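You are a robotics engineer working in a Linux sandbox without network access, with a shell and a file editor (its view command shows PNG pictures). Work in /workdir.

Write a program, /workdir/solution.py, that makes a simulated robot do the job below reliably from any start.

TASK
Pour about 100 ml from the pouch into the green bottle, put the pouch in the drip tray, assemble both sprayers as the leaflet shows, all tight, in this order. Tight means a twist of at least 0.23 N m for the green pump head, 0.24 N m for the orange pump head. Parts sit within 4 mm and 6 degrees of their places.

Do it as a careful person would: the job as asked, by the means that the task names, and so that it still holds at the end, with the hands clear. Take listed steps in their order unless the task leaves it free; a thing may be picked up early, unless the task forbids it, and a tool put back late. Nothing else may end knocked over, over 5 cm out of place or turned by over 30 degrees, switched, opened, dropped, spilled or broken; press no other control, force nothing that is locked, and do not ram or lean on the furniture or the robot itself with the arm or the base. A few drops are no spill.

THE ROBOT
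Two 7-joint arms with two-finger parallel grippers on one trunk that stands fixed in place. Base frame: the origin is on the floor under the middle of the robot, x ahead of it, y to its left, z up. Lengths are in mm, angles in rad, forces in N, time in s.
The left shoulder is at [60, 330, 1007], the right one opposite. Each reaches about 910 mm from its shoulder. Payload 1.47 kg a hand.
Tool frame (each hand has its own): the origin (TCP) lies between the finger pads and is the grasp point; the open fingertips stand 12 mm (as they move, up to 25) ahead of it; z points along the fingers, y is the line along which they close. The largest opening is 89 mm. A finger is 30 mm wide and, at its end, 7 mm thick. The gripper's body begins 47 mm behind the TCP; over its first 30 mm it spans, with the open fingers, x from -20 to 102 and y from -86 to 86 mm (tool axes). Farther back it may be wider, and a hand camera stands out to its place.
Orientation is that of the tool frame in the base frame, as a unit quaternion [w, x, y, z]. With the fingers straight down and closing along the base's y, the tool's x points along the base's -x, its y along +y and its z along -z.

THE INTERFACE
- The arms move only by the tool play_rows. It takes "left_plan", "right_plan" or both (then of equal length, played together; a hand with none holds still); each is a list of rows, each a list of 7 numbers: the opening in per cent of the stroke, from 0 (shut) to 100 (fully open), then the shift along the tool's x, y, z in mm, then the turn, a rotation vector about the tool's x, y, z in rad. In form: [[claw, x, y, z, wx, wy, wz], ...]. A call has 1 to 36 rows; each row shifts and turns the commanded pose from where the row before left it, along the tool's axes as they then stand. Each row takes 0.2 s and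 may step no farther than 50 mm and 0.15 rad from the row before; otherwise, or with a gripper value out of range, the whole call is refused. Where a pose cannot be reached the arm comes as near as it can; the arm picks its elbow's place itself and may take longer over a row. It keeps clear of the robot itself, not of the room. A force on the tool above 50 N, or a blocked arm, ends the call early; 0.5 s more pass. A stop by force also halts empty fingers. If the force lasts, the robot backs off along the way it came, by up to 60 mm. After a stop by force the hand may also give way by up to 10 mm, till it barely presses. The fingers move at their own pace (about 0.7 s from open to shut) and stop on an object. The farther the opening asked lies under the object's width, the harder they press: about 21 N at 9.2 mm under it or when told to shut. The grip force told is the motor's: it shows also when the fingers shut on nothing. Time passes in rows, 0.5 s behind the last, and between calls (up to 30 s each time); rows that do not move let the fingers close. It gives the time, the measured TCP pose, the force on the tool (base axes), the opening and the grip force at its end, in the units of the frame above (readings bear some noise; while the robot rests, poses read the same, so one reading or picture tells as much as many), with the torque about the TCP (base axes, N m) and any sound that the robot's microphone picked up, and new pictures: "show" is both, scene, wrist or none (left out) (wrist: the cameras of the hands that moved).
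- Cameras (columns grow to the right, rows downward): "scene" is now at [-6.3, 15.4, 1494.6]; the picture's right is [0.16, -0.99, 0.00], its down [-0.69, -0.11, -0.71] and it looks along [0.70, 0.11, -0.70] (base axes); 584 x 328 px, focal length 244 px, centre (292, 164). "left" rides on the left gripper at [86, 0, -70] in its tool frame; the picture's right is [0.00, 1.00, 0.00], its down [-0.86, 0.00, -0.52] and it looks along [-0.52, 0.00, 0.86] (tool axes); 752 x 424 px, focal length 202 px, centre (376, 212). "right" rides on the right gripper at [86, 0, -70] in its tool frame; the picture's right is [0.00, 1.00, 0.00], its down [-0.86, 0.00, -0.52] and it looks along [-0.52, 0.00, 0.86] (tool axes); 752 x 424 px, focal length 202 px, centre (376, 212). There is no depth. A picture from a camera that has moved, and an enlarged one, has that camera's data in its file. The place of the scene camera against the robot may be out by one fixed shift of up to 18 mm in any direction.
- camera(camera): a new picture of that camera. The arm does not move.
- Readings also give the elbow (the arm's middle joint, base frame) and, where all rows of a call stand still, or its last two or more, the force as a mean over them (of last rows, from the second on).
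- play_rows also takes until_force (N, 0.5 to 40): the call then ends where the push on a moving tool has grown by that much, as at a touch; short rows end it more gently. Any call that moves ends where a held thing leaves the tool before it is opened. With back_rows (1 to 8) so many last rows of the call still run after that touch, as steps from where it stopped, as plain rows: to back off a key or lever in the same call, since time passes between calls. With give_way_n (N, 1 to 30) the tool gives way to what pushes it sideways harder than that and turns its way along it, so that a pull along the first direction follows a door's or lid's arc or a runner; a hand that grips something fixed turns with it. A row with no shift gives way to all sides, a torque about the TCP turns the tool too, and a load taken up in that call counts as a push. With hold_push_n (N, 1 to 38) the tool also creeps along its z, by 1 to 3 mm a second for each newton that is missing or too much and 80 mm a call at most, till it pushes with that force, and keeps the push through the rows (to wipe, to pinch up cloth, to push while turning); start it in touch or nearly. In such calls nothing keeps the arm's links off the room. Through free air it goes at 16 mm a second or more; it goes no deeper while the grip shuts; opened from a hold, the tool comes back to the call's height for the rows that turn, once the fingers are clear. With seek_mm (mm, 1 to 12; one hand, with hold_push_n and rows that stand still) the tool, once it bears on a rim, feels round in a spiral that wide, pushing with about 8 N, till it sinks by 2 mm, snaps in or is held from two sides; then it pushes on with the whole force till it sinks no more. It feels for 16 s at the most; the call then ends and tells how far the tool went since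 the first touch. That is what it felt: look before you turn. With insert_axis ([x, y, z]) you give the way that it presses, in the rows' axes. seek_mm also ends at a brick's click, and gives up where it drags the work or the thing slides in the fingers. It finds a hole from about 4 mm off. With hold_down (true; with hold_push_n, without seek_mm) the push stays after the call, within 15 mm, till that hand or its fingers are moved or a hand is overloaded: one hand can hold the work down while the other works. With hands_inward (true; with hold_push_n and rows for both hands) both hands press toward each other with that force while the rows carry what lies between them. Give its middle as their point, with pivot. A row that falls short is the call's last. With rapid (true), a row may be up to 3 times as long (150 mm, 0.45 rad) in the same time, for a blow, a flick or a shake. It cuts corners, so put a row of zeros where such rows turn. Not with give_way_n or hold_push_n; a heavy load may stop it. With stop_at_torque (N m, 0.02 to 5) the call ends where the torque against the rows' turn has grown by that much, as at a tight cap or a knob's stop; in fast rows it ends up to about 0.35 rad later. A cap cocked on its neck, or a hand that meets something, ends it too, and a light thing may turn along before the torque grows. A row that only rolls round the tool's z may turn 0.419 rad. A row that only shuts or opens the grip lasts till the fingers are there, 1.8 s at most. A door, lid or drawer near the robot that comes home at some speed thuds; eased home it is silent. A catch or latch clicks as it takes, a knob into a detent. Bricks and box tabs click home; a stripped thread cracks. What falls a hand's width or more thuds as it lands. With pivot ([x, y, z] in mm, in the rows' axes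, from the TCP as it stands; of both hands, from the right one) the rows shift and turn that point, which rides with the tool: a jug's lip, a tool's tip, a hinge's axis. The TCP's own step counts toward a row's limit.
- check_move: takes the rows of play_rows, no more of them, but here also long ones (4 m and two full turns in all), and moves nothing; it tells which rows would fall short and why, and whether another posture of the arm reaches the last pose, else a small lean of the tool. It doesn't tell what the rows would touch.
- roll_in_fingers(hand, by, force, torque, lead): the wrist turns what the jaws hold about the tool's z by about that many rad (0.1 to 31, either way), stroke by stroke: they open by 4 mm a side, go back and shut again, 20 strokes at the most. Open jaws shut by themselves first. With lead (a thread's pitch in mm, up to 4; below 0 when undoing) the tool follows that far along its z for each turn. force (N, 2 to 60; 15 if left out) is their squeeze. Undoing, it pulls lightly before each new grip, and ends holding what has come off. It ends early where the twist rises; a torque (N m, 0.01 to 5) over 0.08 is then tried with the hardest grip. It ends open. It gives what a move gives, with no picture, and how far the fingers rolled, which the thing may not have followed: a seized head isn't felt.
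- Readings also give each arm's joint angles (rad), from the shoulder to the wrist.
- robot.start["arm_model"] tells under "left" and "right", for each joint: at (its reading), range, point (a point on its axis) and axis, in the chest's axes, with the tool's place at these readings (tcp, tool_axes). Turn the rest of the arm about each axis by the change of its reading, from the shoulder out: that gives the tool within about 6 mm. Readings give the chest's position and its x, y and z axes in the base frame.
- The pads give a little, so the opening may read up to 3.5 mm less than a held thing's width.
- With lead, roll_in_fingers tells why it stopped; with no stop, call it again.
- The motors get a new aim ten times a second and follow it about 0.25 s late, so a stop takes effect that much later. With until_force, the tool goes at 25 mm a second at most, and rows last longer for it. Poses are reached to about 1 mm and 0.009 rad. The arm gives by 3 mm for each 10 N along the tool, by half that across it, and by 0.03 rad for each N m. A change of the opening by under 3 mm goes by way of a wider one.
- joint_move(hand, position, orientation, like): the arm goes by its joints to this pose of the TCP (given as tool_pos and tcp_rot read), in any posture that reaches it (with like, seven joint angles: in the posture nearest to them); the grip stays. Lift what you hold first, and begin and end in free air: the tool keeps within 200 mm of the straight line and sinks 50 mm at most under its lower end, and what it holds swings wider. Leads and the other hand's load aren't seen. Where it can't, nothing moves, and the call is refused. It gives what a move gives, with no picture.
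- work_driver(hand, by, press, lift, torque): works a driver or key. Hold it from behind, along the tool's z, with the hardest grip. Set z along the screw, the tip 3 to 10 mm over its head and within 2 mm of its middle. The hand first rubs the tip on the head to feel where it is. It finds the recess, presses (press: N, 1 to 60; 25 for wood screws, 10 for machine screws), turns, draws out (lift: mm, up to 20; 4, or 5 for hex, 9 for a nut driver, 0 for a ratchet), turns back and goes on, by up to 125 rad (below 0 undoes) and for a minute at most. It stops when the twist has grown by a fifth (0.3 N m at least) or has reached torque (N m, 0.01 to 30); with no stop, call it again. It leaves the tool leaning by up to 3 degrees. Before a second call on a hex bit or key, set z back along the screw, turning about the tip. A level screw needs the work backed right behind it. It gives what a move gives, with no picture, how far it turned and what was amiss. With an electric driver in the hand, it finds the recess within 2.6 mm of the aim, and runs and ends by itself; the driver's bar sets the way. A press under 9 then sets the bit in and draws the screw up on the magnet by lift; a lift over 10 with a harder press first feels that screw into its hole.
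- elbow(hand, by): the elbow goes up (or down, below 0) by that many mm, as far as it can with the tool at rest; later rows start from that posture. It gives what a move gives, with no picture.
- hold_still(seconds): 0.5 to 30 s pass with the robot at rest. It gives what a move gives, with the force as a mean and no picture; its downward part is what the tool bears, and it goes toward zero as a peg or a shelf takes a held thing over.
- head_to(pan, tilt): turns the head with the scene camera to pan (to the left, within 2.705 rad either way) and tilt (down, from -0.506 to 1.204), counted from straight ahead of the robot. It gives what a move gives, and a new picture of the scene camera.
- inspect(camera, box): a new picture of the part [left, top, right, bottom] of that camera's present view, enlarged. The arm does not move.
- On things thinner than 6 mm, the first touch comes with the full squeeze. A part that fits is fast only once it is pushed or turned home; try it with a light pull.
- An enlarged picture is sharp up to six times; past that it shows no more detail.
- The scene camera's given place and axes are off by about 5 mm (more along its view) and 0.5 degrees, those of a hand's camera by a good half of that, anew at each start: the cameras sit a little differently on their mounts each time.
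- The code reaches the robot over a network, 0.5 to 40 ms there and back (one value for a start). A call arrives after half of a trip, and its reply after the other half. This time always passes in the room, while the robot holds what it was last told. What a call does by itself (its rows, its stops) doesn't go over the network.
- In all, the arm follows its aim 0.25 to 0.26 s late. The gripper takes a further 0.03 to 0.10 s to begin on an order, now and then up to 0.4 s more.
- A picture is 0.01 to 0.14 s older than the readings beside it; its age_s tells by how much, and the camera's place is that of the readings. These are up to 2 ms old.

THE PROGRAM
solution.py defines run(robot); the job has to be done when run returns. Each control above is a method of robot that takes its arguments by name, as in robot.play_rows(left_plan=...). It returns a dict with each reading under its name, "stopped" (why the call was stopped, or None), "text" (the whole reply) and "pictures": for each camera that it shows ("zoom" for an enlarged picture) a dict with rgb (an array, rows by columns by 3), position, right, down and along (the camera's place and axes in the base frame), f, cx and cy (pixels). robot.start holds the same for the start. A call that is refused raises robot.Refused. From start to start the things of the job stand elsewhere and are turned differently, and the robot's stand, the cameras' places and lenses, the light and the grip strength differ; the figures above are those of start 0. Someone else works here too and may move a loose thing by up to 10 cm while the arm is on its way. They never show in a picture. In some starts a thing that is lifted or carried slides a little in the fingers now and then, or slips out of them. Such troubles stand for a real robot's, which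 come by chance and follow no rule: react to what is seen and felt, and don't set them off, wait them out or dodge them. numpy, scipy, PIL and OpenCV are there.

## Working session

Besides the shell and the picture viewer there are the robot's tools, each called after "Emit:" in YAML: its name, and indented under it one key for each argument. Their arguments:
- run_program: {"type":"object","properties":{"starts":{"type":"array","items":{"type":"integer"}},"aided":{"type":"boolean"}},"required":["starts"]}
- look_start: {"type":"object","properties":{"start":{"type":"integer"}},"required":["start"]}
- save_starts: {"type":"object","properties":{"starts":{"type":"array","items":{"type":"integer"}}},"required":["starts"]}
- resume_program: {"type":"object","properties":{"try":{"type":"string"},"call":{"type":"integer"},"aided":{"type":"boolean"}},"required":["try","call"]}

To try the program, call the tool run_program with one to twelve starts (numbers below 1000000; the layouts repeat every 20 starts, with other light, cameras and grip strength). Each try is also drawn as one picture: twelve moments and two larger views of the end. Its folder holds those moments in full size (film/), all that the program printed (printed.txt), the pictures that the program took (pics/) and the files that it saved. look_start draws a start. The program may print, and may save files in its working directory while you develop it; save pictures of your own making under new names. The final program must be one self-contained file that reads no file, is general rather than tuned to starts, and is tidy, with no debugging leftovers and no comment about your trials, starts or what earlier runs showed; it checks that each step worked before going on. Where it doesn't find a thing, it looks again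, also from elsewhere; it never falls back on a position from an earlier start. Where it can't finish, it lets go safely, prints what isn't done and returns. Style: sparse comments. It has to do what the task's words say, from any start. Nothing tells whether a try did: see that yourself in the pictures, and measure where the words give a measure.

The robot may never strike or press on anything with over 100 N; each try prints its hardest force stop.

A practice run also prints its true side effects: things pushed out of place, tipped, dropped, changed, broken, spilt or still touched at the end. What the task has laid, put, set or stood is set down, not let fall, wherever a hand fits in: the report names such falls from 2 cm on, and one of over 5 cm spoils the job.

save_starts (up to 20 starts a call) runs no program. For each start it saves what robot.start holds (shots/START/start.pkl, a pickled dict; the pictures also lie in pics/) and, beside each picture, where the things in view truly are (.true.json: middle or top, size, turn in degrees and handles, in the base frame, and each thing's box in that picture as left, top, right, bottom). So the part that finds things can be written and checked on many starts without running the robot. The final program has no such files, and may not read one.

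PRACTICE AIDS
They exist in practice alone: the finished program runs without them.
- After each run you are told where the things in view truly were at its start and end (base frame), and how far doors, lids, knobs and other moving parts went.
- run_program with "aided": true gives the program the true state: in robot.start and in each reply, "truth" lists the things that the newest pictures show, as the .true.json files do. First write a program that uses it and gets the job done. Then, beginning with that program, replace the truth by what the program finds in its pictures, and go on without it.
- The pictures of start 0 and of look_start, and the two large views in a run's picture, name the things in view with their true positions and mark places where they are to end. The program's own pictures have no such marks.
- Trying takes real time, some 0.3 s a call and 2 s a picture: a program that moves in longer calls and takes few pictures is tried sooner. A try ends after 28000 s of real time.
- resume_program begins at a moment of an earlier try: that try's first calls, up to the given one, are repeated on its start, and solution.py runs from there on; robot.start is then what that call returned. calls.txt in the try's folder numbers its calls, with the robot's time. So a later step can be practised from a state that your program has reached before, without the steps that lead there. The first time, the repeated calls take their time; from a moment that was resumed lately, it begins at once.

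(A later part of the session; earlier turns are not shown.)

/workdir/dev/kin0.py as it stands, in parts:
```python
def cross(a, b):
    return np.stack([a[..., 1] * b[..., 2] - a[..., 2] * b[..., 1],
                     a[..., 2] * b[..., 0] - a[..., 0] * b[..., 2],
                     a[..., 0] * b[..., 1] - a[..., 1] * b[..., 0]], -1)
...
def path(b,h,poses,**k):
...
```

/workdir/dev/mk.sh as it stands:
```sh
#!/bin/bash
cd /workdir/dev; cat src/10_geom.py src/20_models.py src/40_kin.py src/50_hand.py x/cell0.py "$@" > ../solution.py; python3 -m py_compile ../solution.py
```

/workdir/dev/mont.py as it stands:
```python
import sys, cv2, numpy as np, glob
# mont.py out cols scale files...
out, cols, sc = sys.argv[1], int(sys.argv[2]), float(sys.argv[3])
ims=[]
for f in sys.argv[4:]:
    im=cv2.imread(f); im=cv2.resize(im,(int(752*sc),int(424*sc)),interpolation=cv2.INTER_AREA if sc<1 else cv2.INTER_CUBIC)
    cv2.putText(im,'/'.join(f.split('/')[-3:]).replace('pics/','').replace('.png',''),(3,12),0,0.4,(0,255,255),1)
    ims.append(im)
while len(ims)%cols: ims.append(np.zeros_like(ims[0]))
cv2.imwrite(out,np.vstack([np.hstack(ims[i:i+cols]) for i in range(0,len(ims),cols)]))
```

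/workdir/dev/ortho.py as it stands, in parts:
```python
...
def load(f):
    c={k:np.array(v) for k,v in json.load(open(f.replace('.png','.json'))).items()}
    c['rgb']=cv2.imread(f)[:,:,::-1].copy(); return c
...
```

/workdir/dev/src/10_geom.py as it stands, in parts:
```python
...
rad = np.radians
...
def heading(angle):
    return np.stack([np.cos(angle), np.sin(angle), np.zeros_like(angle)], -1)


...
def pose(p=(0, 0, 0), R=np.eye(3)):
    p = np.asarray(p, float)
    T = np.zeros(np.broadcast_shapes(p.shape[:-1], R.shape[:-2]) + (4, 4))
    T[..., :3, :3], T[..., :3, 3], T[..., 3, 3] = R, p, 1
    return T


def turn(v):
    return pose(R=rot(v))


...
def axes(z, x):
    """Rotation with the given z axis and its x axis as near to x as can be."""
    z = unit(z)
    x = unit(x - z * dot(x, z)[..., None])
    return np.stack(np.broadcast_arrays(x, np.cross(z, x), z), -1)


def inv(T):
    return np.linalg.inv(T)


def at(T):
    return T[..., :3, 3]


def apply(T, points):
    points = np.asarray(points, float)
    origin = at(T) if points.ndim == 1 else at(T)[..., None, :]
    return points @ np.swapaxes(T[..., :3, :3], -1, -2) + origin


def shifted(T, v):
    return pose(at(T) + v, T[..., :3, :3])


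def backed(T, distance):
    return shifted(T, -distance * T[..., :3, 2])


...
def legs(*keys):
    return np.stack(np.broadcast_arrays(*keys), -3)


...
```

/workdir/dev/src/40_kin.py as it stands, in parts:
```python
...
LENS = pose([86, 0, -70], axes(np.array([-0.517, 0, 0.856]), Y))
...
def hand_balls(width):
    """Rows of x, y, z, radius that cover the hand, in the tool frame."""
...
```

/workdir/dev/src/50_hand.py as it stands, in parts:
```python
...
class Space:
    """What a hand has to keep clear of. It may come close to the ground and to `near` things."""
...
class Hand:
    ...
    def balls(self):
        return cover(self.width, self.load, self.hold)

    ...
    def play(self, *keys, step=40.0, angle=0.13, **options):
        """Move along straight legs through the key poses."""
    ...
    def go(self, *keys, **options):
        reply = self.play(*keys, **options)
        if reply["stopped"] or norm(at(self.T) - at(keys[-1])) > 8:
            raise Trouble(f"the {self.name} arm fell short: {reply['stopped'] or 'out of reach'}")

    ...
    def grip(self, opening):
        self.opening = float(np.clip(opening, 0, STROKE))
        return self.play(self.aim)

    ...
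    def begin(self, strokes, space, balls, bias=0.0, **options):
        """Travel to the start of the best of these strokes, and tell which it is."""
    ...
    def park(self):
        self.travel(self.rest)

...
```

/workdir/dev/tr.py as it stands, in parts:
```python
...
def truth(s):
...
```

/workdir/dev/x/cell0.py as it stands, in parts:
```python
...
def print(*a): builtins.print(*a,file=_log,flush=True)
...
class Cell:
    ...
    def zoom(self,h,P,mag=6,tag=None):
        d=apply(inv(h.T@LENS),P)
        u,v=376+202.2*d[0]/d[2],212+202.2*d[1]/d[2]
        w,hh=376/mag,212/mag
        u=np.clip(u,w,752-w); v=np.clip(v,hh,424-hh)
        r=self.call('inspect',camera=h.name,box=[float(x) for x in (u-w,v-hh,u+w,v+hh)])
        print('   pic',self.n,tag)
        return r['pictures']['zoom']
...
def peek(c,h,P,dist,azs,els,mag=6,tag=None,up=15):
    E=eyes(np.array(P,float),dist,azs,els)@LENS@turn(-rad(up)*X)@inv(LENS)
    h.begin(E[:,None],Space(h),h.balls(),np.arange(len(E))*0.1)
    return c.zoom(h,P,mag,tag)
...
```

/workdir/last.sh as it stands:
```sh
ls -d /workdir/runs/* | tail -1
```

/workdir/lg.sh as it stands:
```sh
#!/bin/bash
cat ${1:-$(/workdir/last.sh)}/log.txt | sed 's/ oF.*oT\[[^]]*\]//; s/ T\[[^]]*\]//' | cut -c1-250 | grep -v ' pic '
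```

```bash
cd /workdir; cat dev/x/p12.py; ls runs/036_start8 runs/036_start8/film; cat runs/036_start8/log.txt | cut -c1-220 | head -40
```

```text
def holder_test(c):
    L,R=c.hands; hold=c.by['holder']
    G,t=pinches(np.array([109,0,20.]),22,(90,270),(25,35,45),10)
    W=hold.T@G; R.grip(40)
    i=R.begin(legs(shifted(W,50*Z),W),Space(R,skip=[hold]),R.balls(),t); print('== tilt',np.degrees(t[i]))
    R.settle(shifted(W[i],45*Z)); R.play(shifted(R.aim,-45*Z),until_force=5,step=5); R.grip(0); c.zoom(R,at(R.T),2); c.show('holder')
    R.go(shifted(R.aim,-50*X),step=8); c.zoom(R,at(hold.T),1.5); c.show('holder')
    R.go(shifted(R.aim,20*Z),step=8); c.zoom(R,at(hold.T),1.5); c.show('holder')
    R.go(shifted(R.aim,40*Z),step=8); c.zoom(R,at(hold.T),1.5); c.show('holder')
    c.call('hold_still',seconds=5); c.zoom(R,at(hold.T),1.5); c.show('holder')
    R.go(shifted(R.aim,-30*X),step=30); c.zoom(R,at(hold.T),1.5); c.show('holder')
    R.go(shifted(R.aim,-60*Z),step=8); R.grip(40); R.go(shifted(R.aim,50*Z)); c.zoom(R,at(hold.T),1.5); c.show('holder')
LIP=np.array([62,0,232.])
def tipping(mouth,az,deg):
    t=rad(np.array(deg,float)); R=rot(az*Z)@rot(np.outer(t,Y))
    up=np.maximum(10+24/np.tan(np.clip(t,.25,1.57)),230*np.cos(t)-150+30)
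    return pose(mouth+np.outer(up,Z)-np.outer(5+35*np.cos(np.minimum(t*1.3,1.57))**2,heading(az)),R)@pose(-LIP)
def run(robot):
    if not any(t['name']=='spray drip' for t in robot.start['truth']): robot.start['truth'].append(dict(name='spray drip',top=[800,300,753],yaw=-90))
    c=Cell(robot); L,R=c.hands; by=c.by
    L.park(); R.park(); c.call('camera',camera='scene')
    k={698:2,700:4,675:0}[int(round(at(by['pouch'].T)[0]))]
    p,bot,tray=by['pouch'],by['green bottle'],by['tray']
    def pg(x,z,t,up): return pose([x,0,z])@turn(-rad(t)*Y)@pose(R=DOWN)@turn(Z*(0 if up else np.pi))
    if k==0:
        for x,z,t in ((-10,212,0),(-45,205,20)):
            W=p.T@pg(x,z,t,0); L.grip(55); L.begin(legs(backed(W,70),W)[None],Space(L,skip=[p]),L.balls()); L.go(W,step=15); L.grip(0); L.go(shifted(W,30*Z)); L.go(shifted(W,30*Z-60*X)); c.zoom(L,at(p.T),1); c.show('pouch')
            L.go(shifted(W,30*Z)); c.zoom(L,at(p.T),1); c.show('pouch'); L.go(W,step=8); L.grip(55); L.go(backed(W,70)); c.zoom(L,at(p.T),1); c.show('pouch'); c.cheat(p)
    opts=[(-30,91,85,1),(-30,110,70,0),(-38,105,55,0),(-46,110,45,0),(-52,110,38,0)]
    G=np.array([pg(*o) for o in opts]); W=p.T@G
    L.grip(88); i=L.begin(legs(backed(W,70),W,shifted(W,50*Z)),Space(L,skip=[p]),L.balls(),(np.arange(5)!=k)*20.,enough=9); W=W[i]; print('== grip',opts[i])
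    L.go(W,step=15); L.grip(60); L.grip(50); L.grip(0); L.attach(p); L.go(shifted(W,60*Z),step=10)
    mouth=at(bot.T)+150*Z
    azs=rad(np.arange(-90,91,15.))
    S=np.array([tipping(mouth,a,range(0,100,15))@inv(L.hold) for a in azs])
    i=L.begin(S,Space(L,near=[bot]),L.balls()); az=azs[i]; print('== az',np.degrees(az))
    def tip_to(a,b,st): L.go(*(tipping(mouth,az,np.linspace(a,b,int(abs(b-a)/st)+1)[1:])@inv(L.hold)))
    tip_to(0,66,3)
    d=np.degrees(az)
    peek(c,R,mouth-60*Z,220,[d+s*k for k in (90,75,105,60) for s in (1,-1)],(0,10,20),2,up=0); c.show('pouch'); print('== model',at(p.T@pose(MID['pouch'])))
    L.go(L.aim); c.save('tip66_%d'%at(bot.T)[0])
    last=66
    for a in (72,76,78,79,80,81,82,83,84,85,86):
        tip_to(last,a,1); last=a
        c.zoom(R,mouth-60*Z,2); c.call('hold_still',seconds=4); c.zoom(R,mouth-60*Z,2); c.call('hold_still',seconds=10); print('==',a,L.force,c.truth['pouch'])
        if a==72: w0=L.force[2]
        if L.force[2]-w0>.9: break
    tip_to(last,60,3); c.zoom(R,mouth-60*Z,2);  c.call('hold_still',seconds=20); print('== end',L.force)
    tip_to(60,0,4); R.park()
    c.cheat(tray); W=tray.T@turn(np.outer(rad(np.array([0,15,-15,30,-30,180,165,195,150,210])),Z)); W[:,2,3]=753; W=W@inv(L.hold)
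    S=legs(shifted(W,40*Z),W,backed(W,70))
    i=L.begin(S,Space(L,near=[tray]),cover(88),np.array([0,1,1,2,2]*2)); print('== tray',i)
    L.go(shifted(W[i],10*Z),step=10); L.play(shifted(W[i],-5*Z),until_force=2.5,step=2); print('== down',at(p.T)); L.release(88); L.go(S[i,2],step=15); L.park(); c.szoom(at(p.T)+60*Z,5); c.show('pouch')
runs/036_start8:
calls.txt
film
film.png
log.txt
pics
printed.txt
solution.py

runs/036_start8/film:
00_0s.png
01_8s.png
02_24s.png
03_37s.png
04_49s.png
05_70s.png
06_86s.png
07_112s.png
08_144s.png
09_176s.png
10_226s.png
11_234s.png
#1 t=2.1 joint l p[ 323.7  294.5 1262.5] F[0.6 0.2 0.3] T[-0.03  0.03 -0.02] w89.1 oF[-0.1  0.2 -0.7] oT[ 0.01 -0.03  0.04] 
#2 t=4.2 joint l p[ 433.7  534.5 1158.9] F[ 0.  -0.3  0.9] T[0.   0.01 0.  ] w89.1 oF[ 0.  -0.2 -0.4] oT[ 0.01 -0.01 -0.04] 
#3 t=7.5 joint r p[ 434.2 -534.6 1159. ] F[ 0.2 -0.4 -0.8] T[0.03 0.03 0.  ] w88.9 oF[0.2 0.8 0.3] oT[ 0.03  0.01 -0.01] 
#5 t=8.7 play_ l p[ 434.   534.5 1158.9] F[ 0.03  0.05 -0.19] T[ 0.01  0.01 -0.01] w54.6 oF[ 0.    0.04 -0.07] oT[ 0.   -0.01  0.01] 
#6 t=11.3 joint l p[ 673.5  327.3 1030.8] F[-0.6  0.6 -0.6] T[0.01 0.03 0.03] w54.6 oF[ 0.3 -0.1  0.1] oT[ 0.    0.   -0.04] 
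#7 t=12.8 play_ l p[673.4 327.  960. ] F[ 0.3 -0.3  0.8] T[0.03 0.01 0.03] w54.6 oF[-0.2 -0.4  0.2] oT[ 0.03  0.03 -0.03] 
#8 t=13.9 play_ l p[672.9 327.5 959.7] F[-0.09  0.01  0.17] T[ 0.02  0.06 -0.02] w18.5 oF[0.03 0.09 0.2 ] oT[ 0.    0.02 -0.01] 
#9 t=14.7 play_ l p[673.3 326.3 990.3] F[ 0.3 -0.8 -1.6] T[ 0.01 -0.01 -0.03] w18.5 oF[ 0.7 -0.3 -0.1] oT[0.01 0.02 0.  ] 
#10 t=16.4 play_ l p[614.3 325.  992. ] F[ 0.3 -0.5 -2.6] T[0.03 0.02 0.  ] w18.5 oF[-1.   0.4 -0.7] oT[-0.02 -0.01  0.  ] 
   pic 11 None
   TRUE pouch {'centre': [617.0, 315.0, 907.0], 'yaw': -79.0, 'tilt': 0, 'foot_top_z': [781.0, 1032.0]}
#12 t=17.5 play_ l p[676.6 327.5 990.1] F[ 0.2  0.3 -2.4] T[0.03 0.02 0.03] w18.5 oF[-0.1 -0.8 -0.3] oT[0.04 0.02 0.01] 
   pic 13 None
   TRUE pouch {'centre': [679.0, 318.0, 905.0], 'yaw': -79.0, 'tilt': 0, 'foot_top_z': [779.0, 1030.0]}
#14 t=18.8 play_ l p[673.9 327.4 959.8] F[-0.1  0.2 -2.4] T[ 0.03  0.01 -0.01] w18.5 oF[-0.2  0.1 -0.5] oT[-0.01  0.01 -0.01] 
#15 t=19.8 play_ l p[673.9 327.4 959.8] F[ 0.04  0.08 -0.41] T[-0.01  0.01  0.01] w55.3 oF[ 0.06 -0.09  0.08] oT[0.01 0.04 0.  ] 
#16 t=20.8 play_ l p[ 675.1  325.2 1029.3] F[ 1.4 -0.6 -0.7] T[-0.01  0.04 -0.01] w55.3 oF[-0.1 -0.2  0.3] oT[ 0.03  0.03 -0.01] 
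   pic 17 None
   TRUE pouch {'centre': [676.0, 318.0, 874.0], 'yaw': -79.0, 'tilt': 0, 'foot_top_z': [749.0, 1000.0]}
#18 t=21.5 play_ l p[ 675.1  324.8 1029.4] F[-0.3   0.26  0.01] T[ 0.02 -0.02 -0.02] w55.3 oF[-0.07  0.02  0.1 ] oT[0.01 0.01 0.01] 
#19 t=23.2 joint l p[ 666.   369.3 1048.7] F[-0.5 -0.7  0. ] T[ 0.02 -0.01  0.02] w55.3 oF[-0.3 -1.1  0.3] oT[0.02 0.03 0.  ] 
#20 t=24.3 joint l p[ 663.2  384.9 1019.7] F[ 0.7  0.7 -0.1] T[0.01 0.01 0.03] w55.3 oF[-0.8  0.3  0.5] oT[-0.01 -0.01  0.04] 
#21 t=25.8 play_ l p[669.7 362.5 956.8] F[-0.4  2.3  5.5] T[-0.02  0.02 -0.01] w55.3 oF[ 0.   0.1 -1.1] oT[-0.05  0.01  0.  ] 
#22 t=26.9 play_ l p[668.8 362.1 956.4] F[-0.59  1.13  6.44] T[-0.04  0.82 -0.17] w14.8 oF[-0.39 -0.09 -0.24] oT[ 0.04 -0.01 -0.03] 
#23 t=28.3 play_ l p[667.7 361.3 983.6] F[-0.1  0.4 -3.4] T[ 0.11  0.   -0.01] w15.5 oF[ 0.3 -0.1 -0.2] oT[0.01 0.   0.02] 
#24 t=29.2 play_ l p[610.5 363.5 984.6] F[-0.4 -1.1 -2.3] T[0.13 0.01 0.03] w15.5 oF[ 0.7 -0.7 -0.1] oT[ 0.02  0.02 -0.03] 
   pic 25 None
   TRUE pouch {'centre': [619.0, 319.0, 902.0], 'yaw': -79.0, 'tilt': 0, 'foot_top_z': [776.0, 1028.0]}
#26 t=30.9 play_ l p[667.6 361.8 984.2] F[ 0.1  0.1 -1.9] T[0.1  0.04 0.  ] w15.5 oF[ 0.2  0.1 -0.7] oT[ 0.02 -0.04  0.02] 
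   pic 27 None
   TRUE pouch {'centre': [676.0, 318.0, 902.0], 'yaw': -79.0, 'tilt': 0, 'foot_top_z': [776.0, 1027.0]}
#28 t=32.3 play_ l p[667.7 362.4 956.8] F[-0.7  0.6  2.7] T[ 0.14  0.11 -0.09] w15.5 oF[-0.1 -0.4  0.7] oT[-0.01  0.02  0.03] 
#29 t=33.8 play_ l p[667.6 362.4 956.9] F[-0.13  0.05 -0.07] T[-0.03 -0.02  0.  ] w55.0 oF[ 0.13 -0.06 -0.06] oT[-0.01  0.   -0.01] 
#30 t=35.4 play_ l p[ 664.1  386.1 1020. ] F[0.2 1.  0.5] T[0.01 0.01 0.  ] w55.0 oF[-0.2 -0.1  0.4] oT[-0.02 -0.02  0.  ] 
   pic 31 None
   TRUE pouch {'centre': [676.0, 318.0, 874.0], 'yaw': -79.0, 'tilt': 0, 'foot_top_z': [749.0, 1000.0]}
#32 t=36.6 play_ l p[ 664.1  386.  1020. ] F[ 0.1   0.04 -0.12] T[0.   0.03 0.03] w88.1 oF[-0.04  0.2   0.02] oT[-0.04  0.    0.  ] 
#33 t=38.4 joint l p[ 582.6  377.9 1143.7] F[ 0.4  0.1 -0.7] T[-0.01  0.03  0.  ] w88.1 oF[-0.1 -0.2  0.5] oT[0.   0.02 0.  ] 
#34 t=42.4 joint l p[657.  416.2 846.8] F[ 0.4 -0.7  0.8] T[ 0.03  0.01 -0.02] w88.1 oF[-0.9  0.3 -1. ] oT[-0.02 -0.02  0.01] 
== grip (-30, 91, 85, 1)
```

```bash
cd /workdir; sed -n 41,75p runs/036_start8/log.txt | cut -c1-200; python3 - <<'E'
from PIL import Image
im=Image.open('/workdir/runs/036_start8/film/07_112s.png'); print(im.size)
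E
```

```text
#35 t=43.9 play_ l p[670.1 346.2 839.1] F[0.7 0.2 0.4] T[0. 0. 0.] w88.1 oF[ 0.8 -0.5  0.1] oT[-0.01 -0.01  0.  ] 
#36 t=44.8 play_ l p[670.1 346.2 839.1] F[0.19 0.   0.37] T[-0.02 -0.03  0.01] w60.1 oF[-0.17  0.26 -0.09] oT[ 0.02 -0.04 -0.01] 
#37 t=45.7 play_ l p[670.4 346.5 839.2] F[0.48 0.13 0.13] T[ 0.01 -0.02  0.01] w49.7 oF[ 0.11 -0.03 -0.34] oT[ 0.01 -0.02  0.  ] 
#38 t=47.1 play_ l p[670.1 347.1 839.7] F[0.58 1.2  0.77] T[ 0.01 -0.04  0.05] w42.9 oF[0.04 0.01 0.1 ] oT[ 0.01  0.02 -0.02] 
#39 t=48.8 play_ l p[670.3 347.8 902.5] F[-0.1 -0.8 -2. ] T[ 0.09  0.04 -0.03] w42.9 oF[-0.1  0.4 -0.4] oT[-0.01 -0.04  0.  ] 
#40 t=50.9 joint l p[679.1 192.5 930.9] F[-0.3 -0.2 -2.4] T[0.06 0.02 0.02] w42.9 oF[-0.8  0.2 -0.5] oT[-0.03 -0.01  0.01] 
#41 t=52.2 joint l p[664.5 111.9 868. ] F[ 0.7 -0.3 -3.8] T[0.07 0.05 0.01] w42.9 oF[0.5 0.6 0.5] oT[0.04 0.01 0.02] 
== az -59.99999999999999
#42 t=57.9 play_ l p[643.5 145.5 947.2] F[ 0.2 -0.3 -2.9] T[-0.03 -0.02 -0.01] w42.9 oF[0.1 0.5 1. ] oT[-0.01 -0.02 -0.03] 
#43 t=61.1 joint r p[610.9 -86.2 995.3] F[ 0.1 -0.2 -0.3] T[-0.01  0.    0.  ] w88.9 oF[ 0.7 -1.1 -3.1] oT[ 0.01 -0.02  0.  ] 
#44 t=62.5 joint r p[634.  -67.5 856.7] F[ 6.1 -7.9 23.4] T[-1.95  1.14  0.91] w88.9 oF[-1.2  0.8 -1.6] oT[-0.03 -0.01  0.  ] 
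   pic 45 None
   TRUE pouch {'centre': [665.0, 107.0, 935.0], 'yaw': -59.0, 'tilt': 65, 'foot_top_z': [824.0, 1046.0]}
== model [665.27 107.27 933.57]
#46 t=63.2 play_ l p[642.8 144.7 947. ] F[ 0.34  0.26 -2.83] T[-0.03 -0.01 -0.01] w42.9 oF[ 7.03 -6.54 23.33] oT[-1.9   1.13  0.86] 
SAVED tip66_730 at call 46
#47 t=65.1 play_ l p[645.7 141.9 960. ] F[-0.2  0.2 -2.5] T[-0.02  0.01  0.03] w42.9 oF[ 6.9 -6.  23.1] oT[-1.81  1.11  0.81] 
   pic 48 None
#49 t=69.6 hold_ r p[632.8 -66.2 855.9] F[ 5.83 -6.41 23.06] T[-1.89  1.18  0.78] w88.9 oF[-0.05  0.12 -2.74] oT[-0.02  0.    0.  ] 
   pic 50 None
#51 t=80.2 hold_ r p[632.6 -66.  855.9] F[ 5.67 -6.32 23.12] T[-1.85  1.11  0.8 ] w88.9 oF[-0.01  0.1  -2.65] oT[-0.04 -0.01 -0.04] 
== 72 [-0.01  0.1  -2.65] {'name': 'pouch', 'centre': [667.0, 106.0, 944.0], 'size': [126.0, 56.0, 251.0], 'yaw': -58.0, 'tilt': 71, 'foot_top_z': [843.0, 1044.0]}
#52 t=81.5 play_ l p[647.3 138.5 969.4] F[ 0.4 -0.5 -3.1] T[-0.06 -0.02 -0.03] w42.9 oF[ 7.  -5.5 22.6] oT[-1.8   1.17  0.78] 
   pic 53 None
#54 t=86.0 hold_ r p[632.5 -65.9 855.9] F[ 5.61 -6.22 23.01] T[-1.83  1.19  0.74] w88.9 oF[ 0.13 -0.03 -2.53] oT[-0.05 -0.02  0.01] 
   pic 55 None
#56 t=96.5 hold_ r p[632.4 -65.8 855.9] F[ 5.46 -6.08 23.16] T[-1.81  1.18  0.7 ] w88.9 oF[ 0.02  0.06 -2.65] oT[-0.01 -0.02 -0.03] 
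== 76 [ 0.02  0.06 -2.65] {'name': 'pouch', 'centre': [668.0, 103.0, 950.0], 'size': [126.0, 56.0, 251.0], 'yaw': -58.0, 'tilt': 75, 'foot_top_z': [856.0, 1045.0]}
#57 t=97.4 play_ l p[648.8 136.6 974.3] F[-0.8  1.  -2.7] T[ 0.02 -0.03 -0.02] w42.9 oF[ 6.3 -5.8 22.2] oT[-1.75  1.08  0.72] 
   pic 58 None
#59 t=102.0 hold_ r p[632.3 -65.7 855.8] F[ 5.3  -5.94 23.29] T[-1.82  1.14  0.72] w88.9 oF[-0.02  0.04 -2.65] oT[-0.02  0.03 -0.05] 
   pic 60 None
#61 t=112.5 hold_ r p[632.1 -65.6 855.9] F[ 5.27 -5.99 23.05] T[-1.84  1.16  0.72] w88.9 oF[ 0.05 -0.01 -2.67] oT[-0.02  0.02  0.01] 
== 78 [ 0.05 -0.01 -2.67] {'name': 'pouch', 'centre': [669.0, 102.0, 953.0], 'size': [126.0, 56.0, 251.0], 'yaw': -58.0, 'tilt': 77, 'foot_top_z': [864.0, 1043.0]}
#62 t=113.2 play_ l p[649.4 136.4 976.8] F[ 1.1 -0.3 -1.3] T[ 0.01  0.03 -0.01] w42.9 oF[ 4.8 -5.6 22.8] oT[-1.8   1.2   0.69] 
(640, 400)
```

View /workdir/runs/036_start8/film/07_112s.png

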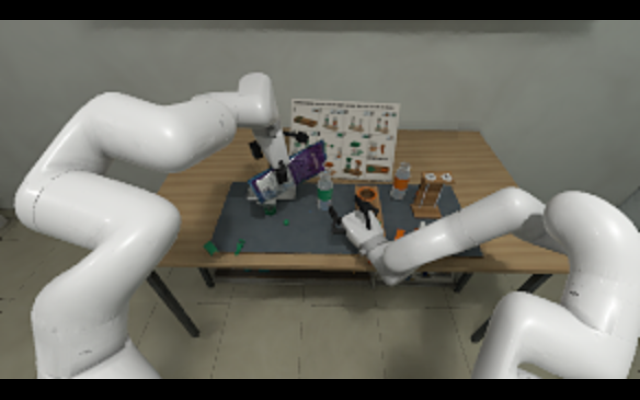

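```bash
cd /workdir; cat dev/tr.py; python3 - <<'E'
import sys; sys.path.insert(0,'dev')
from tr import truth
for s in range(20):
    t=truth(s); print(s,len(t), [k for k in ['green pump head','orange pump head','green nozzle','orange nozzle','green trigger lever','orange trigger lever','green sprayer hood','orange sprayer hood'] if k not in t])
for k,v in truth(8).items(): print(k,{a:b for a,b in v.items() if a not in('box','name')})
E
grep -i -A25 "true\|truly" runs/036_start8/printed.txt | head -40
```

```text
import json,glob,pickle,numpy as np
def truth(s):
    d={}
    for f in sorted(glob.glob(f'/workdir/shots/{s}/**/*.true.json',recursive=True)):
        j=json.load(open(f)); j=j if isinstance(j,list) else j.get('things',j)
        for t in j:
            k=t['name']
            if k=='dip tube': k+=str(t['centre'][1])
            d[k]=t
    return d
if __name__=='__main__':
  for s in range(20):
    d=truth(s); o=[]
    for k in ('pouch','spray drip','green bottle','orange bottle','bottle holder'):
        t=d.get(k)
        o.append('%-19s'%('-' if not t else '%d,%d y%d%s'%(*t.get('centre',t.get('top'))[:2],t['yaw'],' t%d'%t['tilt'] if t.get('tilt') else '')))
    print('%2d'%s,*o)
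  print(truth(0)['spray drip'],truth(1)['pouch'],truth(5)['pouch']['size'],truth(12)['pouch']['size'])
0 15 []
1 15 []
2 14 ['green nozzle']
3 15 []
4 15 []
5 15 []
6 15 []
7 15 []
8 14 ['green nozzle']
9 14 []
10 14 ['green nozzle']
11 14 ['orange nozzle']
12 15 []
13 14 ['green nozzle']
14 15 []
15 14 ['orange nozzle']
16 14 ['green nozzle']
17 15 []
18 15 []
19 13 ['orange nozzle']
pouch {'centre': [675.0, 318.0, 874.0], 'size': [126.0, 56.0, 251.0], 'yaw': -79.0, 'tilt': 0, 'foot_top_z': [749.0, 1000.0]}
green bottle {'centre': [730.0, -3.0, 824.0], 'size': [52.0, 52.0, 150.0], 'yaw': 82.0, 'tilt': 0, 'foot_top_z': [749.0, 899.0]}
spray drip {'top': [800.0, 200.0, 753.0], 'size': [174.0, 89.0], 'yaw': -90.0}
bottle holder {'centre': [685.0, -158.0, 768.0], 'size': [240.0, 84.0, 38.0], 'yaw': -1.0, 'tilt': 0, 'foot_top_z': [749.0, 787.0]}
dip tube-344.0 {'centre': [710.0, -344.0, 848.0], 'size': [33.0, 33.0, 156.0], 'yaw': -90.0, 'tilt': 0, 'foot_top_z': [770.0, 926.0]}
orange bottle {'centre': [794.0, -283.0, 824.0], 'size': [52.0, 52.0, 150.0], 'yaw': 70.0, 'tilt': 0, 'foot_top_z': [749.0, 899.0]}
dip tube-396.0 {'centre': [710.0, -396.0, 848.0], 'size': [33.0, 33.0, 156.0], 'yaw': -90.0, 'tilt': 0, 'foot_top_z': [770.0, 926.0]}
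green pump head {'centre': [697.0, 192.0, 775.0], 'size': [46.0, 42.0, 52.0], 'yaw': 95.0, 'tilt': 0, 'foot_top_z': [749.0, 801.0]}
green trigger lever {'centre': [529.0, 268.0, 756.0], 'size': [63.0, 19.0, 14.0], 'yaw': 175.0, 'tilt': 0, 'foot_top_z': [749.0, 763.0]}
green sprayer hood {'centre': [524.0, 356.0, 761.0], 'size': [61.0, 23.0, 25.0], 'yaw': -134.0, 'tilt': 0, 'foot_top_z': [749.0, 773.0]}
orange pump head {'centre': [594.0, -319.0, 775.0], 'size': [46.0, 42.0, 52.0], 'yaw': 158.0, 'tilt': 0, 'foot_top_z': [749.0, 801.0]}
orange trigger lever {'centre': [492.0, -169.0, 747.0], 'size': [63.0, 19.0, 14.0], 'yaw': 92.0, 'tilt': 0, 'foot_top_z': [740.0, 754.0]}
orange nozzle {'centre': [509.0, -233.0, 748.0], 'size': [18.0, 18.0, 17.0], 'yaw': 77.0, 'tilt': 0, 'foot_top_z': [740.0, 757.0]}
orange sprayer hood {'centre': [578.0, -248.0, 761.0], 'size': [61.0, 23.0, 25.0], 'yaw': -22.0, 'tilt': 0, 'foot_top_z': [749.0, 773.0]}
```

```bash
cd /workdir; grep -E "^ *(43|44)\b" runs/036_start8/calls.txt | cut -c1-500; ls runs/036_start8/pics | head -30; cat dev/src/10_geom.py dev/src/20_models.py dev/src/40_kin.py dev/src/50_hand.py > tmp/base.py
```

```text
43 61.1 s joint_move
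44 62.5 s joint_move
000_left.json
000_left.png
000_right.json
000_right.png
000_scene.json
000_scene.png
005_scene.json
005_scene.png
013_zoom.json
013_zoom.png
015_zoom.json
015_zoom.png
020_zoom.json
020_zoom.png
029_zoom.json
029_zoom.png
032_zoom.json
032_zoom.png
036_zoom.json
036_zoom.png
054_zoom.json
054_zoom.png
058_zoom.json
058_zoom.png
061_zoom.json
061_zoom.png
065_zoom.json
065_zoom.png
068_zoom.json
068_zoom.png
```

```bash
cd /workdir/tmp; cat ../runs/036_start8/pics/058_zoom.json; python3 - <<'E'
from base import *
import json
np.set_printoptions(precision=1,suppress=True)
j=json.load(open('../runs/036_start8/pics/058_zoom.json'))
print(j.keys())
g=lambda *k:[np.array(j[x]) for x in j if x in k][0]
C=pose(g('position'),np.stack([g('right'),g('down'),g('along')],1)); T=C@inv(LENS); print(T.round(2)*[100,100,100,1])
F=np.array([5.83,-6.41,23.06]);M=np.array([-1.89,1.18,.78])
r=np.cross(F,M)/(F@F)*1000
for z in (740,749,760,787,820):
    p=at(T)+r; p=p+F*(z-p[2])/F[2]; print(p, apply(inv(T),p))
b=hand_balls(89); c=apply(T,b[:,:3]); k=np.argsort(c[:,2]-b[:,3])[:5]; print(np.c_[c,b][k])
E
```

```text
{"position": [560.7, -106.6, 929.8], "right": [0.5102, -0.8594, 0.0324], "down": [-0.3082, -0.2178, -0.9261], "along": [0.8029, 0.4625, -0.376], "f": 404.4, "cx": 385.4, "cy": 194.8, "age_s": 0.05}dict_keys(['position', 'right', 'down', 'along', 'f', 'cx', 'cy', 'age_s'])
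[[-15.   51.   85.  633. ]
 [ -5.  -86.   51.  -66.5]
 [ 99.    3.   16.  855.9]
 [  0.    0.    0.    1. ]]
[ 552.8 -116.   740. ] [ -99.6   -2.1 -111.3]
[ 555.1 -118.5  749. ] [ -91.     1.5 -109.2]
[ 557.8 -121.5  760. ] [ -80.4    5.9 -106.7]
[ 564.7 -129.   787. ] [ -54.4   16.7 -100.5]
[ 573.  -138.2  820. ] [-22.6  29.9 -92.9]
[[ 406.1 -202.8  813.8    0.     0.  -268.    62. ]
 [ 459.4 -170.7  823.7    0.     0.  -205.    50. ]
 [ 493.3 -150.4  830.     0.     0.  -165.    45. ]
 [ 517.5 -119.5  835.4    0.   -14.  -128.    41. ]
 [ 531.7 -143.6  836.3    0.    14.  -128.    41. ]]
```

```bash
cd /workdir/dev; cat > x/p13.py <<'E'
def run(robot):
    c=Cell(robot); L,R=c.hands; by=c.by
    L.park(); R.park()
    bot=by['green bottle']; top=at(bot.T)+150*Z
    L.grip(0)
    for roll in (0,45,90,-45,-90):
        d=heading(rad(np.array([0,20,-20,40,-40,60,-60.])))
        A=pose(top+85*Z+d*70,axes(d,Z))@turn(rad(roll)*Z)
        try: i=L.begin(legs(A,backed(A,-140),shifted(backed(A,-140),-50*Z)),Space(L,skip=[bot]),L.balls())
        except Trouble as e: print('==',roll,e); continue
        out=[]
        for s in (70,90,110,130,150,180,210):
            T=backed(A[i],70-s); L.go(T); L.play(shifted(T,-70*Z),until_force=3,step=4); out.append((s,round(at(L.T)[2]-top[2],1),round(L.force[2]))); L.go(T)
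        print('==',roll,out)
        L.go(A[i])
    L.park()
    P=np.array([450,0,1130.])
    W=pose(P+110*X,axes(X,Z)); L.begin(W[None,None],Space(L),L.balls())
    peek(c,R,P,230,[90],[0],1.5,up=10)
E
./mk.sh x/p13.py
```

```text
(no output)
```

Emit:
run_program:
  starts: [3]
  aided: true

```text
start 3: the program ran to its end; ended at 223 s after 111 calls; force stops 0; side effects: none; picture: runs/037_start3/film.png
truly, at the start (base frame, mm): pouch middle [700.0, 364.0, 874.0], turned -82.0 degrees; green bottle middle [575.0, 358.0, 824.0], turned 174.0 degrees; spray drip top [815.0, 302.0, 753.0], turned -91.0 degrees; bottle holder middle [702.0, 33.0, 768.0], turned -91.0 degrees; dip tube middle [718.0, -241.0, 848.0], turned -91.0 degrees; orange bottle middle [669.0, -166.0, 824.0], turned 125.0 degrees; dip tube middle [717.0, -293.0, 848.0], turned -91.0 degrees; green pump head middle [567.0, 208.0, 775.0], turned 45.0 degrees; green trigger lever middle [813.0, 120.0, 756.0], turned 156.0 degrees; green nozzle middle [638.0, 352.0, 757.0], turned 25.0 degrees; green sprayer hood middle [514.0, 108.0, 758.0], turned 25.0 degrees; orange pump head middle [563.0, 30.0, 775.0], turned -73.0 degrees; orange trigger lever middle [796.0, 33.0, 756.0], turned 43.0 degrees; orange nozzle middle [574.0, -25.0, 757.0], turned -105.0 degrees; orange sprayer hood middle [537.0, -379.0, 761.0], turned 62.0 degrees
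truly, at the end (base frame, mm): pouch middle [700.0, 364.0, 874.0], turned -82.0 degrees; green bottle middle [636.0, 288.0, 775.0], turned -150.0 degrees; spray drip top [815.0, 302.0, 753.0], turned -91.0 degrees; bottle holder middle [702.0, 33.0, 768.0], turned -91.0 degrees; dip tube middle [718.0, -241.0, 848.0], turned -91.0 degrees; orange bottle middle [669.0, -166.0, 824.0], turned 125.0 degrees; dip tube middle [717.0, -293.0, 848.0], turned -91.0 degrees; green pump head middle [619.0, 183.0, 766.0], turned 87.0 degrees; green trigger lever middle [813.0, 120.0, 756.0], turned 156.0 degrees; green nozzle middle [646.0, 358.0, 757.0], turned 19.0 degrees; green sprayer hood middle [514.0, 108.0, 758.0], turned 25.0 degrees; orange pump head middle [563.0, 30.0, 775.0], turned -73.0 degrees; orange trigger lever middle [796.0, 33.0, 756.0], turned 43.0 degrees; orange nozzle middle [574.0, -25.0, 757.0], turned -105.0 degrees; orange sprayer hood middle [537.0, -379.0, 761.0], turned 62.0 degrees; tube stand middle [718.0, -267.0, 830.0], turned -91.0 degrees
```

```bash
cd /workdir; grep == $(./last.sh)/log.txt | sed 's/np.float64//g'; ls $(./last.sh)/pics
```

```text
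== 0 [(70, (55.0), 1), (90, (55.0), 0), (110, (55.7), 0), (130, (54.7), 0), (150, (38.8), 0), (180, (36.9), 0), (210, (41.9), 0)]
== 45 [(70, (44.3), 2), (90, (43.8), 1), (110, (42.9), 1), (130, (42.6), 0), (150, (41.3), 1), (180, (40.7), 0), (210, (44.8), 0)]
== 90 [(70, (13.7), 0), (90, (14.5), -1), (110, (13.3), -1), (130, (13.8), 0), (150, (13.4), 0), (180, (13.3), 0), (210, (14.0), 0)]
== -45 [(70, (16.1), 1), (90, (17.7), 1), (110, (17.1), 0), (130, (18.7), 0), (150, (19.8), 0), (180, (22.0), -1), (210, (22.8), 0)]
== -90 the left arm fell short: out of reach
000_left.json
000_left.png
000_right.json
000_right.png
000_scene.json
000_scene.png
140_zoom.json
140_zoom.png
```

View /workdir/runs/037_start3/pics/140_zoom.png

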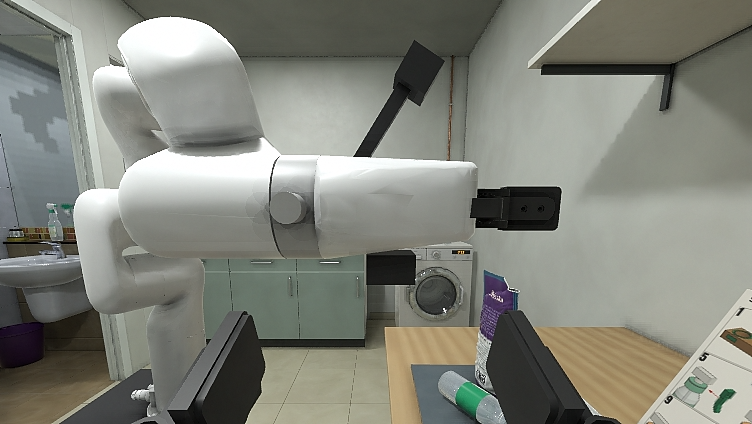

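```bash
cd /workdir; ./lg.sh | sed -n 50,62p
```

```text
#49 t=92.7 play_ l p[679.  176.5 983.7] F[0.1 0.5 1.1] w0.0 hardest press of base, trunk or arm so far: 36 N | stops so far: 1
#50 t=95.7 play_ l p[679.8 177.1 943.8] F[ 0.  -0.6  0. ] w0.0 hardest press of base, trunk or arm so far: 36 N | stops so far: 1 | stopped in row 12 (left hand): the force on the tool changed by as much as was asked; the commanded pose now lies on t
#51 t=97.4 play_ l p[679.4 174.5 984.7] F[0.  0.4 0.6] w0.0 hardest press of base, trunk or arm so far: 36 N | stops so far: 1
== 45 [(70, np.float64(44.3), 2), (90, np.float64(43.8), 1), (110, np.float64(42.9), 1), (130, np.float64(42.6), 0), (150, np.float64(41.3), 1), (180, np.float64(40.7), 0), (210, np.float64(44.8), 0)]
#52 t=98.7 play_ l p[609.  296.6 985.4] F[ 0.2  1.1 -0.8] w0.0 hardest press of base, trunk or arm so far: 36 N | stops so far: 1
#53 t=100.9 play_ l p[ 577.8  297.4 1095.1] F[-0.1  0.1  0.6] w0.0 hardest press of base, trunk or arm so far: 36 N | stops so far: 1
#54 t=105.8 play_ l p[ 687.9  531.3 1042.3] F[-0.9 -0.6  0. ] w0.0 hardest press of base, trunk or arm so far: 36 N | stops so far: 1
#55 t=109.0 joint l p[439.7 415.7 942.5] F[ 0.1  0.5 -0.4] w0.0 hardest press of base, trunk or arm so far: 36 N | stops so far: 1
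#56 t=111.4 joint l p[610.5 297.2 983.8] F[ 0.1  1.5 -0.4] w0.0 hardest press of base, trunk or arm so far: 36 N | stops so far: 1
#57 t=112.1 play_ l p[610.2 297.1 983.9] F[ 0.12 -0.03  0.38] w0.0 hardest press of base, trunk or arm so far: 36 N | stops so far: 1
#58 t=116.3 play_ l p[610.7 297.6 912.7] F[ 0.4  0.2 -0.5] w0.0 hardest press of base, trunk or arm so far: 36 N | stops so far: 1
#59 t=117.2 play_ l p[609.6 298.2 983.8] F[ 0.3 -0.4 -0.5] w0.0 hardest press of base, trunk or arm so far: 36 N | stops so far: 1
#60 t=118.1 play_ l p[619.7 280.9 984.3] F[ 0.1 -0.8  0.6] w0.0 hardest press of base, trunk or arm so far: 36 N | stops so far: 1
```

```bash
cd /workdir/dev; cat > x/p13.py <<'E'
def run(robot):
    c=Cell(robot); L,R=c.hands; by=c.by
    L.park(); R.park()
    P=np.array([450,0,1130.])
    for h in (L,R):
      for k,roll in enumerate((90,180,-90)):
        W=pose(P+110*X,axes(X,Z))@turn(rad(roll)*Z); h.begin(W[None,None],Space(h),h.balls())
        if k==0: peek(c,h.other,P,230,[90*h.side],[0],1.5,up=0)
        else: c.zoom(h.other,P,1.5)
      L.park(); R.park()
E
./mk.sh x/p13.py
```

```text
(no output)
```

Emit:
run_program:
  starts: [3]
  aided: true

```text
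start 3: the program ran to its end; ended at 56 s after 32 calls; force stops 0; side effects: none; picture: runs/038_start3/film.png
truly, at the start (base frame, mm): pouch middle [700.0, 364.0, 874.0], turned -82.0 degrees; green bottle middle [575.0, 358.0, 824.0], turned 174.0 degrees; spray drip top [815.0, 302.0, 753.0], turned -91.0 degrees; bottle holder middle [702.0, 33.0, 768.0], turned -91.0 degrees; dip tube middle [718.0, -241.0, 848.0], turned -91.0 degrees; orange bottle middle [669.0, -166.0, 824.0], turned 125.0 degrees; dip tube middle [717.0, -293.0, 848.0], turned -91.0 degrees; green pump head middle [567.0, 208.0, 775.0], turned 45.0 degrees; green trigger lever middle [813.0, 120.0, 756.0], turned 156.0 degrees; green nozzle middle [638.0, 352.0, 757.0], turned 25.0 degrees; green sprayer hood middle [514.0, 108.0, 758.0], turned 25.0 degrees; orange pump head middle [563.0, 30.0, 775.0], turned -73.0 degrees; orange trigger lever middle [796.0, 33.0, 756.0], turned 43.0 degrees; orange nozzle middle [574.0, -25.0, 757.0], turned -105.0 degrees; orange sprayer hood middle [537.0, -379.0, 761.0], turned 62.0 degrees
truly, at the end (base frame, mm): pouch middle [700.0, 364.0, 874.0], turned -82.0 degrees; green bottle middle [575.0, 358.0, 824.0], turned 174.0 degrees; spray drip top [815.0, 302.0, 753.0], turned -91.0 degrees; bottle holder middle [702.0, 33.0, 768.0], turned -91.0 degrees; dip tube middle [718.0, -241.0, 848.0], turned -91.0 degrees; orange bottle middle [669.0, -166.0, 824.0], turned 125.0 degrees; dip tube middle [717.0, -293.0, 848.0], turned -91.0 degrees; green pump head middle [567.0, 208.0, 775.0], turned 45.0 degrees; green trigger lever middle [813.0, 120.0, 756.0], turned 156.0 degrees; green nozzle middle [638.0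, 352.0, 757.0], turned 25.0 degrees; green sprayer hood middle [514.0, 108.0, 758.0], turned 25.0 degrees; orange pump head middle [563.0, 30.0, 775.0], turned -73.0 degrees; orange trigger lever middle [796.0, 33.0, 756.0], turned 43.0 degrees; orange nozzle middle [574.0, -25.0, 757.0], turned -105.0 degrees; orange sprayer hood middle [537.0, -379.0, 761.0], turned 62.0 degrees
```

```bash
cd /workdir; python3 dev/mont.py tmp/m.png 2 0.8 $(./last.sh)/pics/*zoom.png
```

```text
(no output)
```

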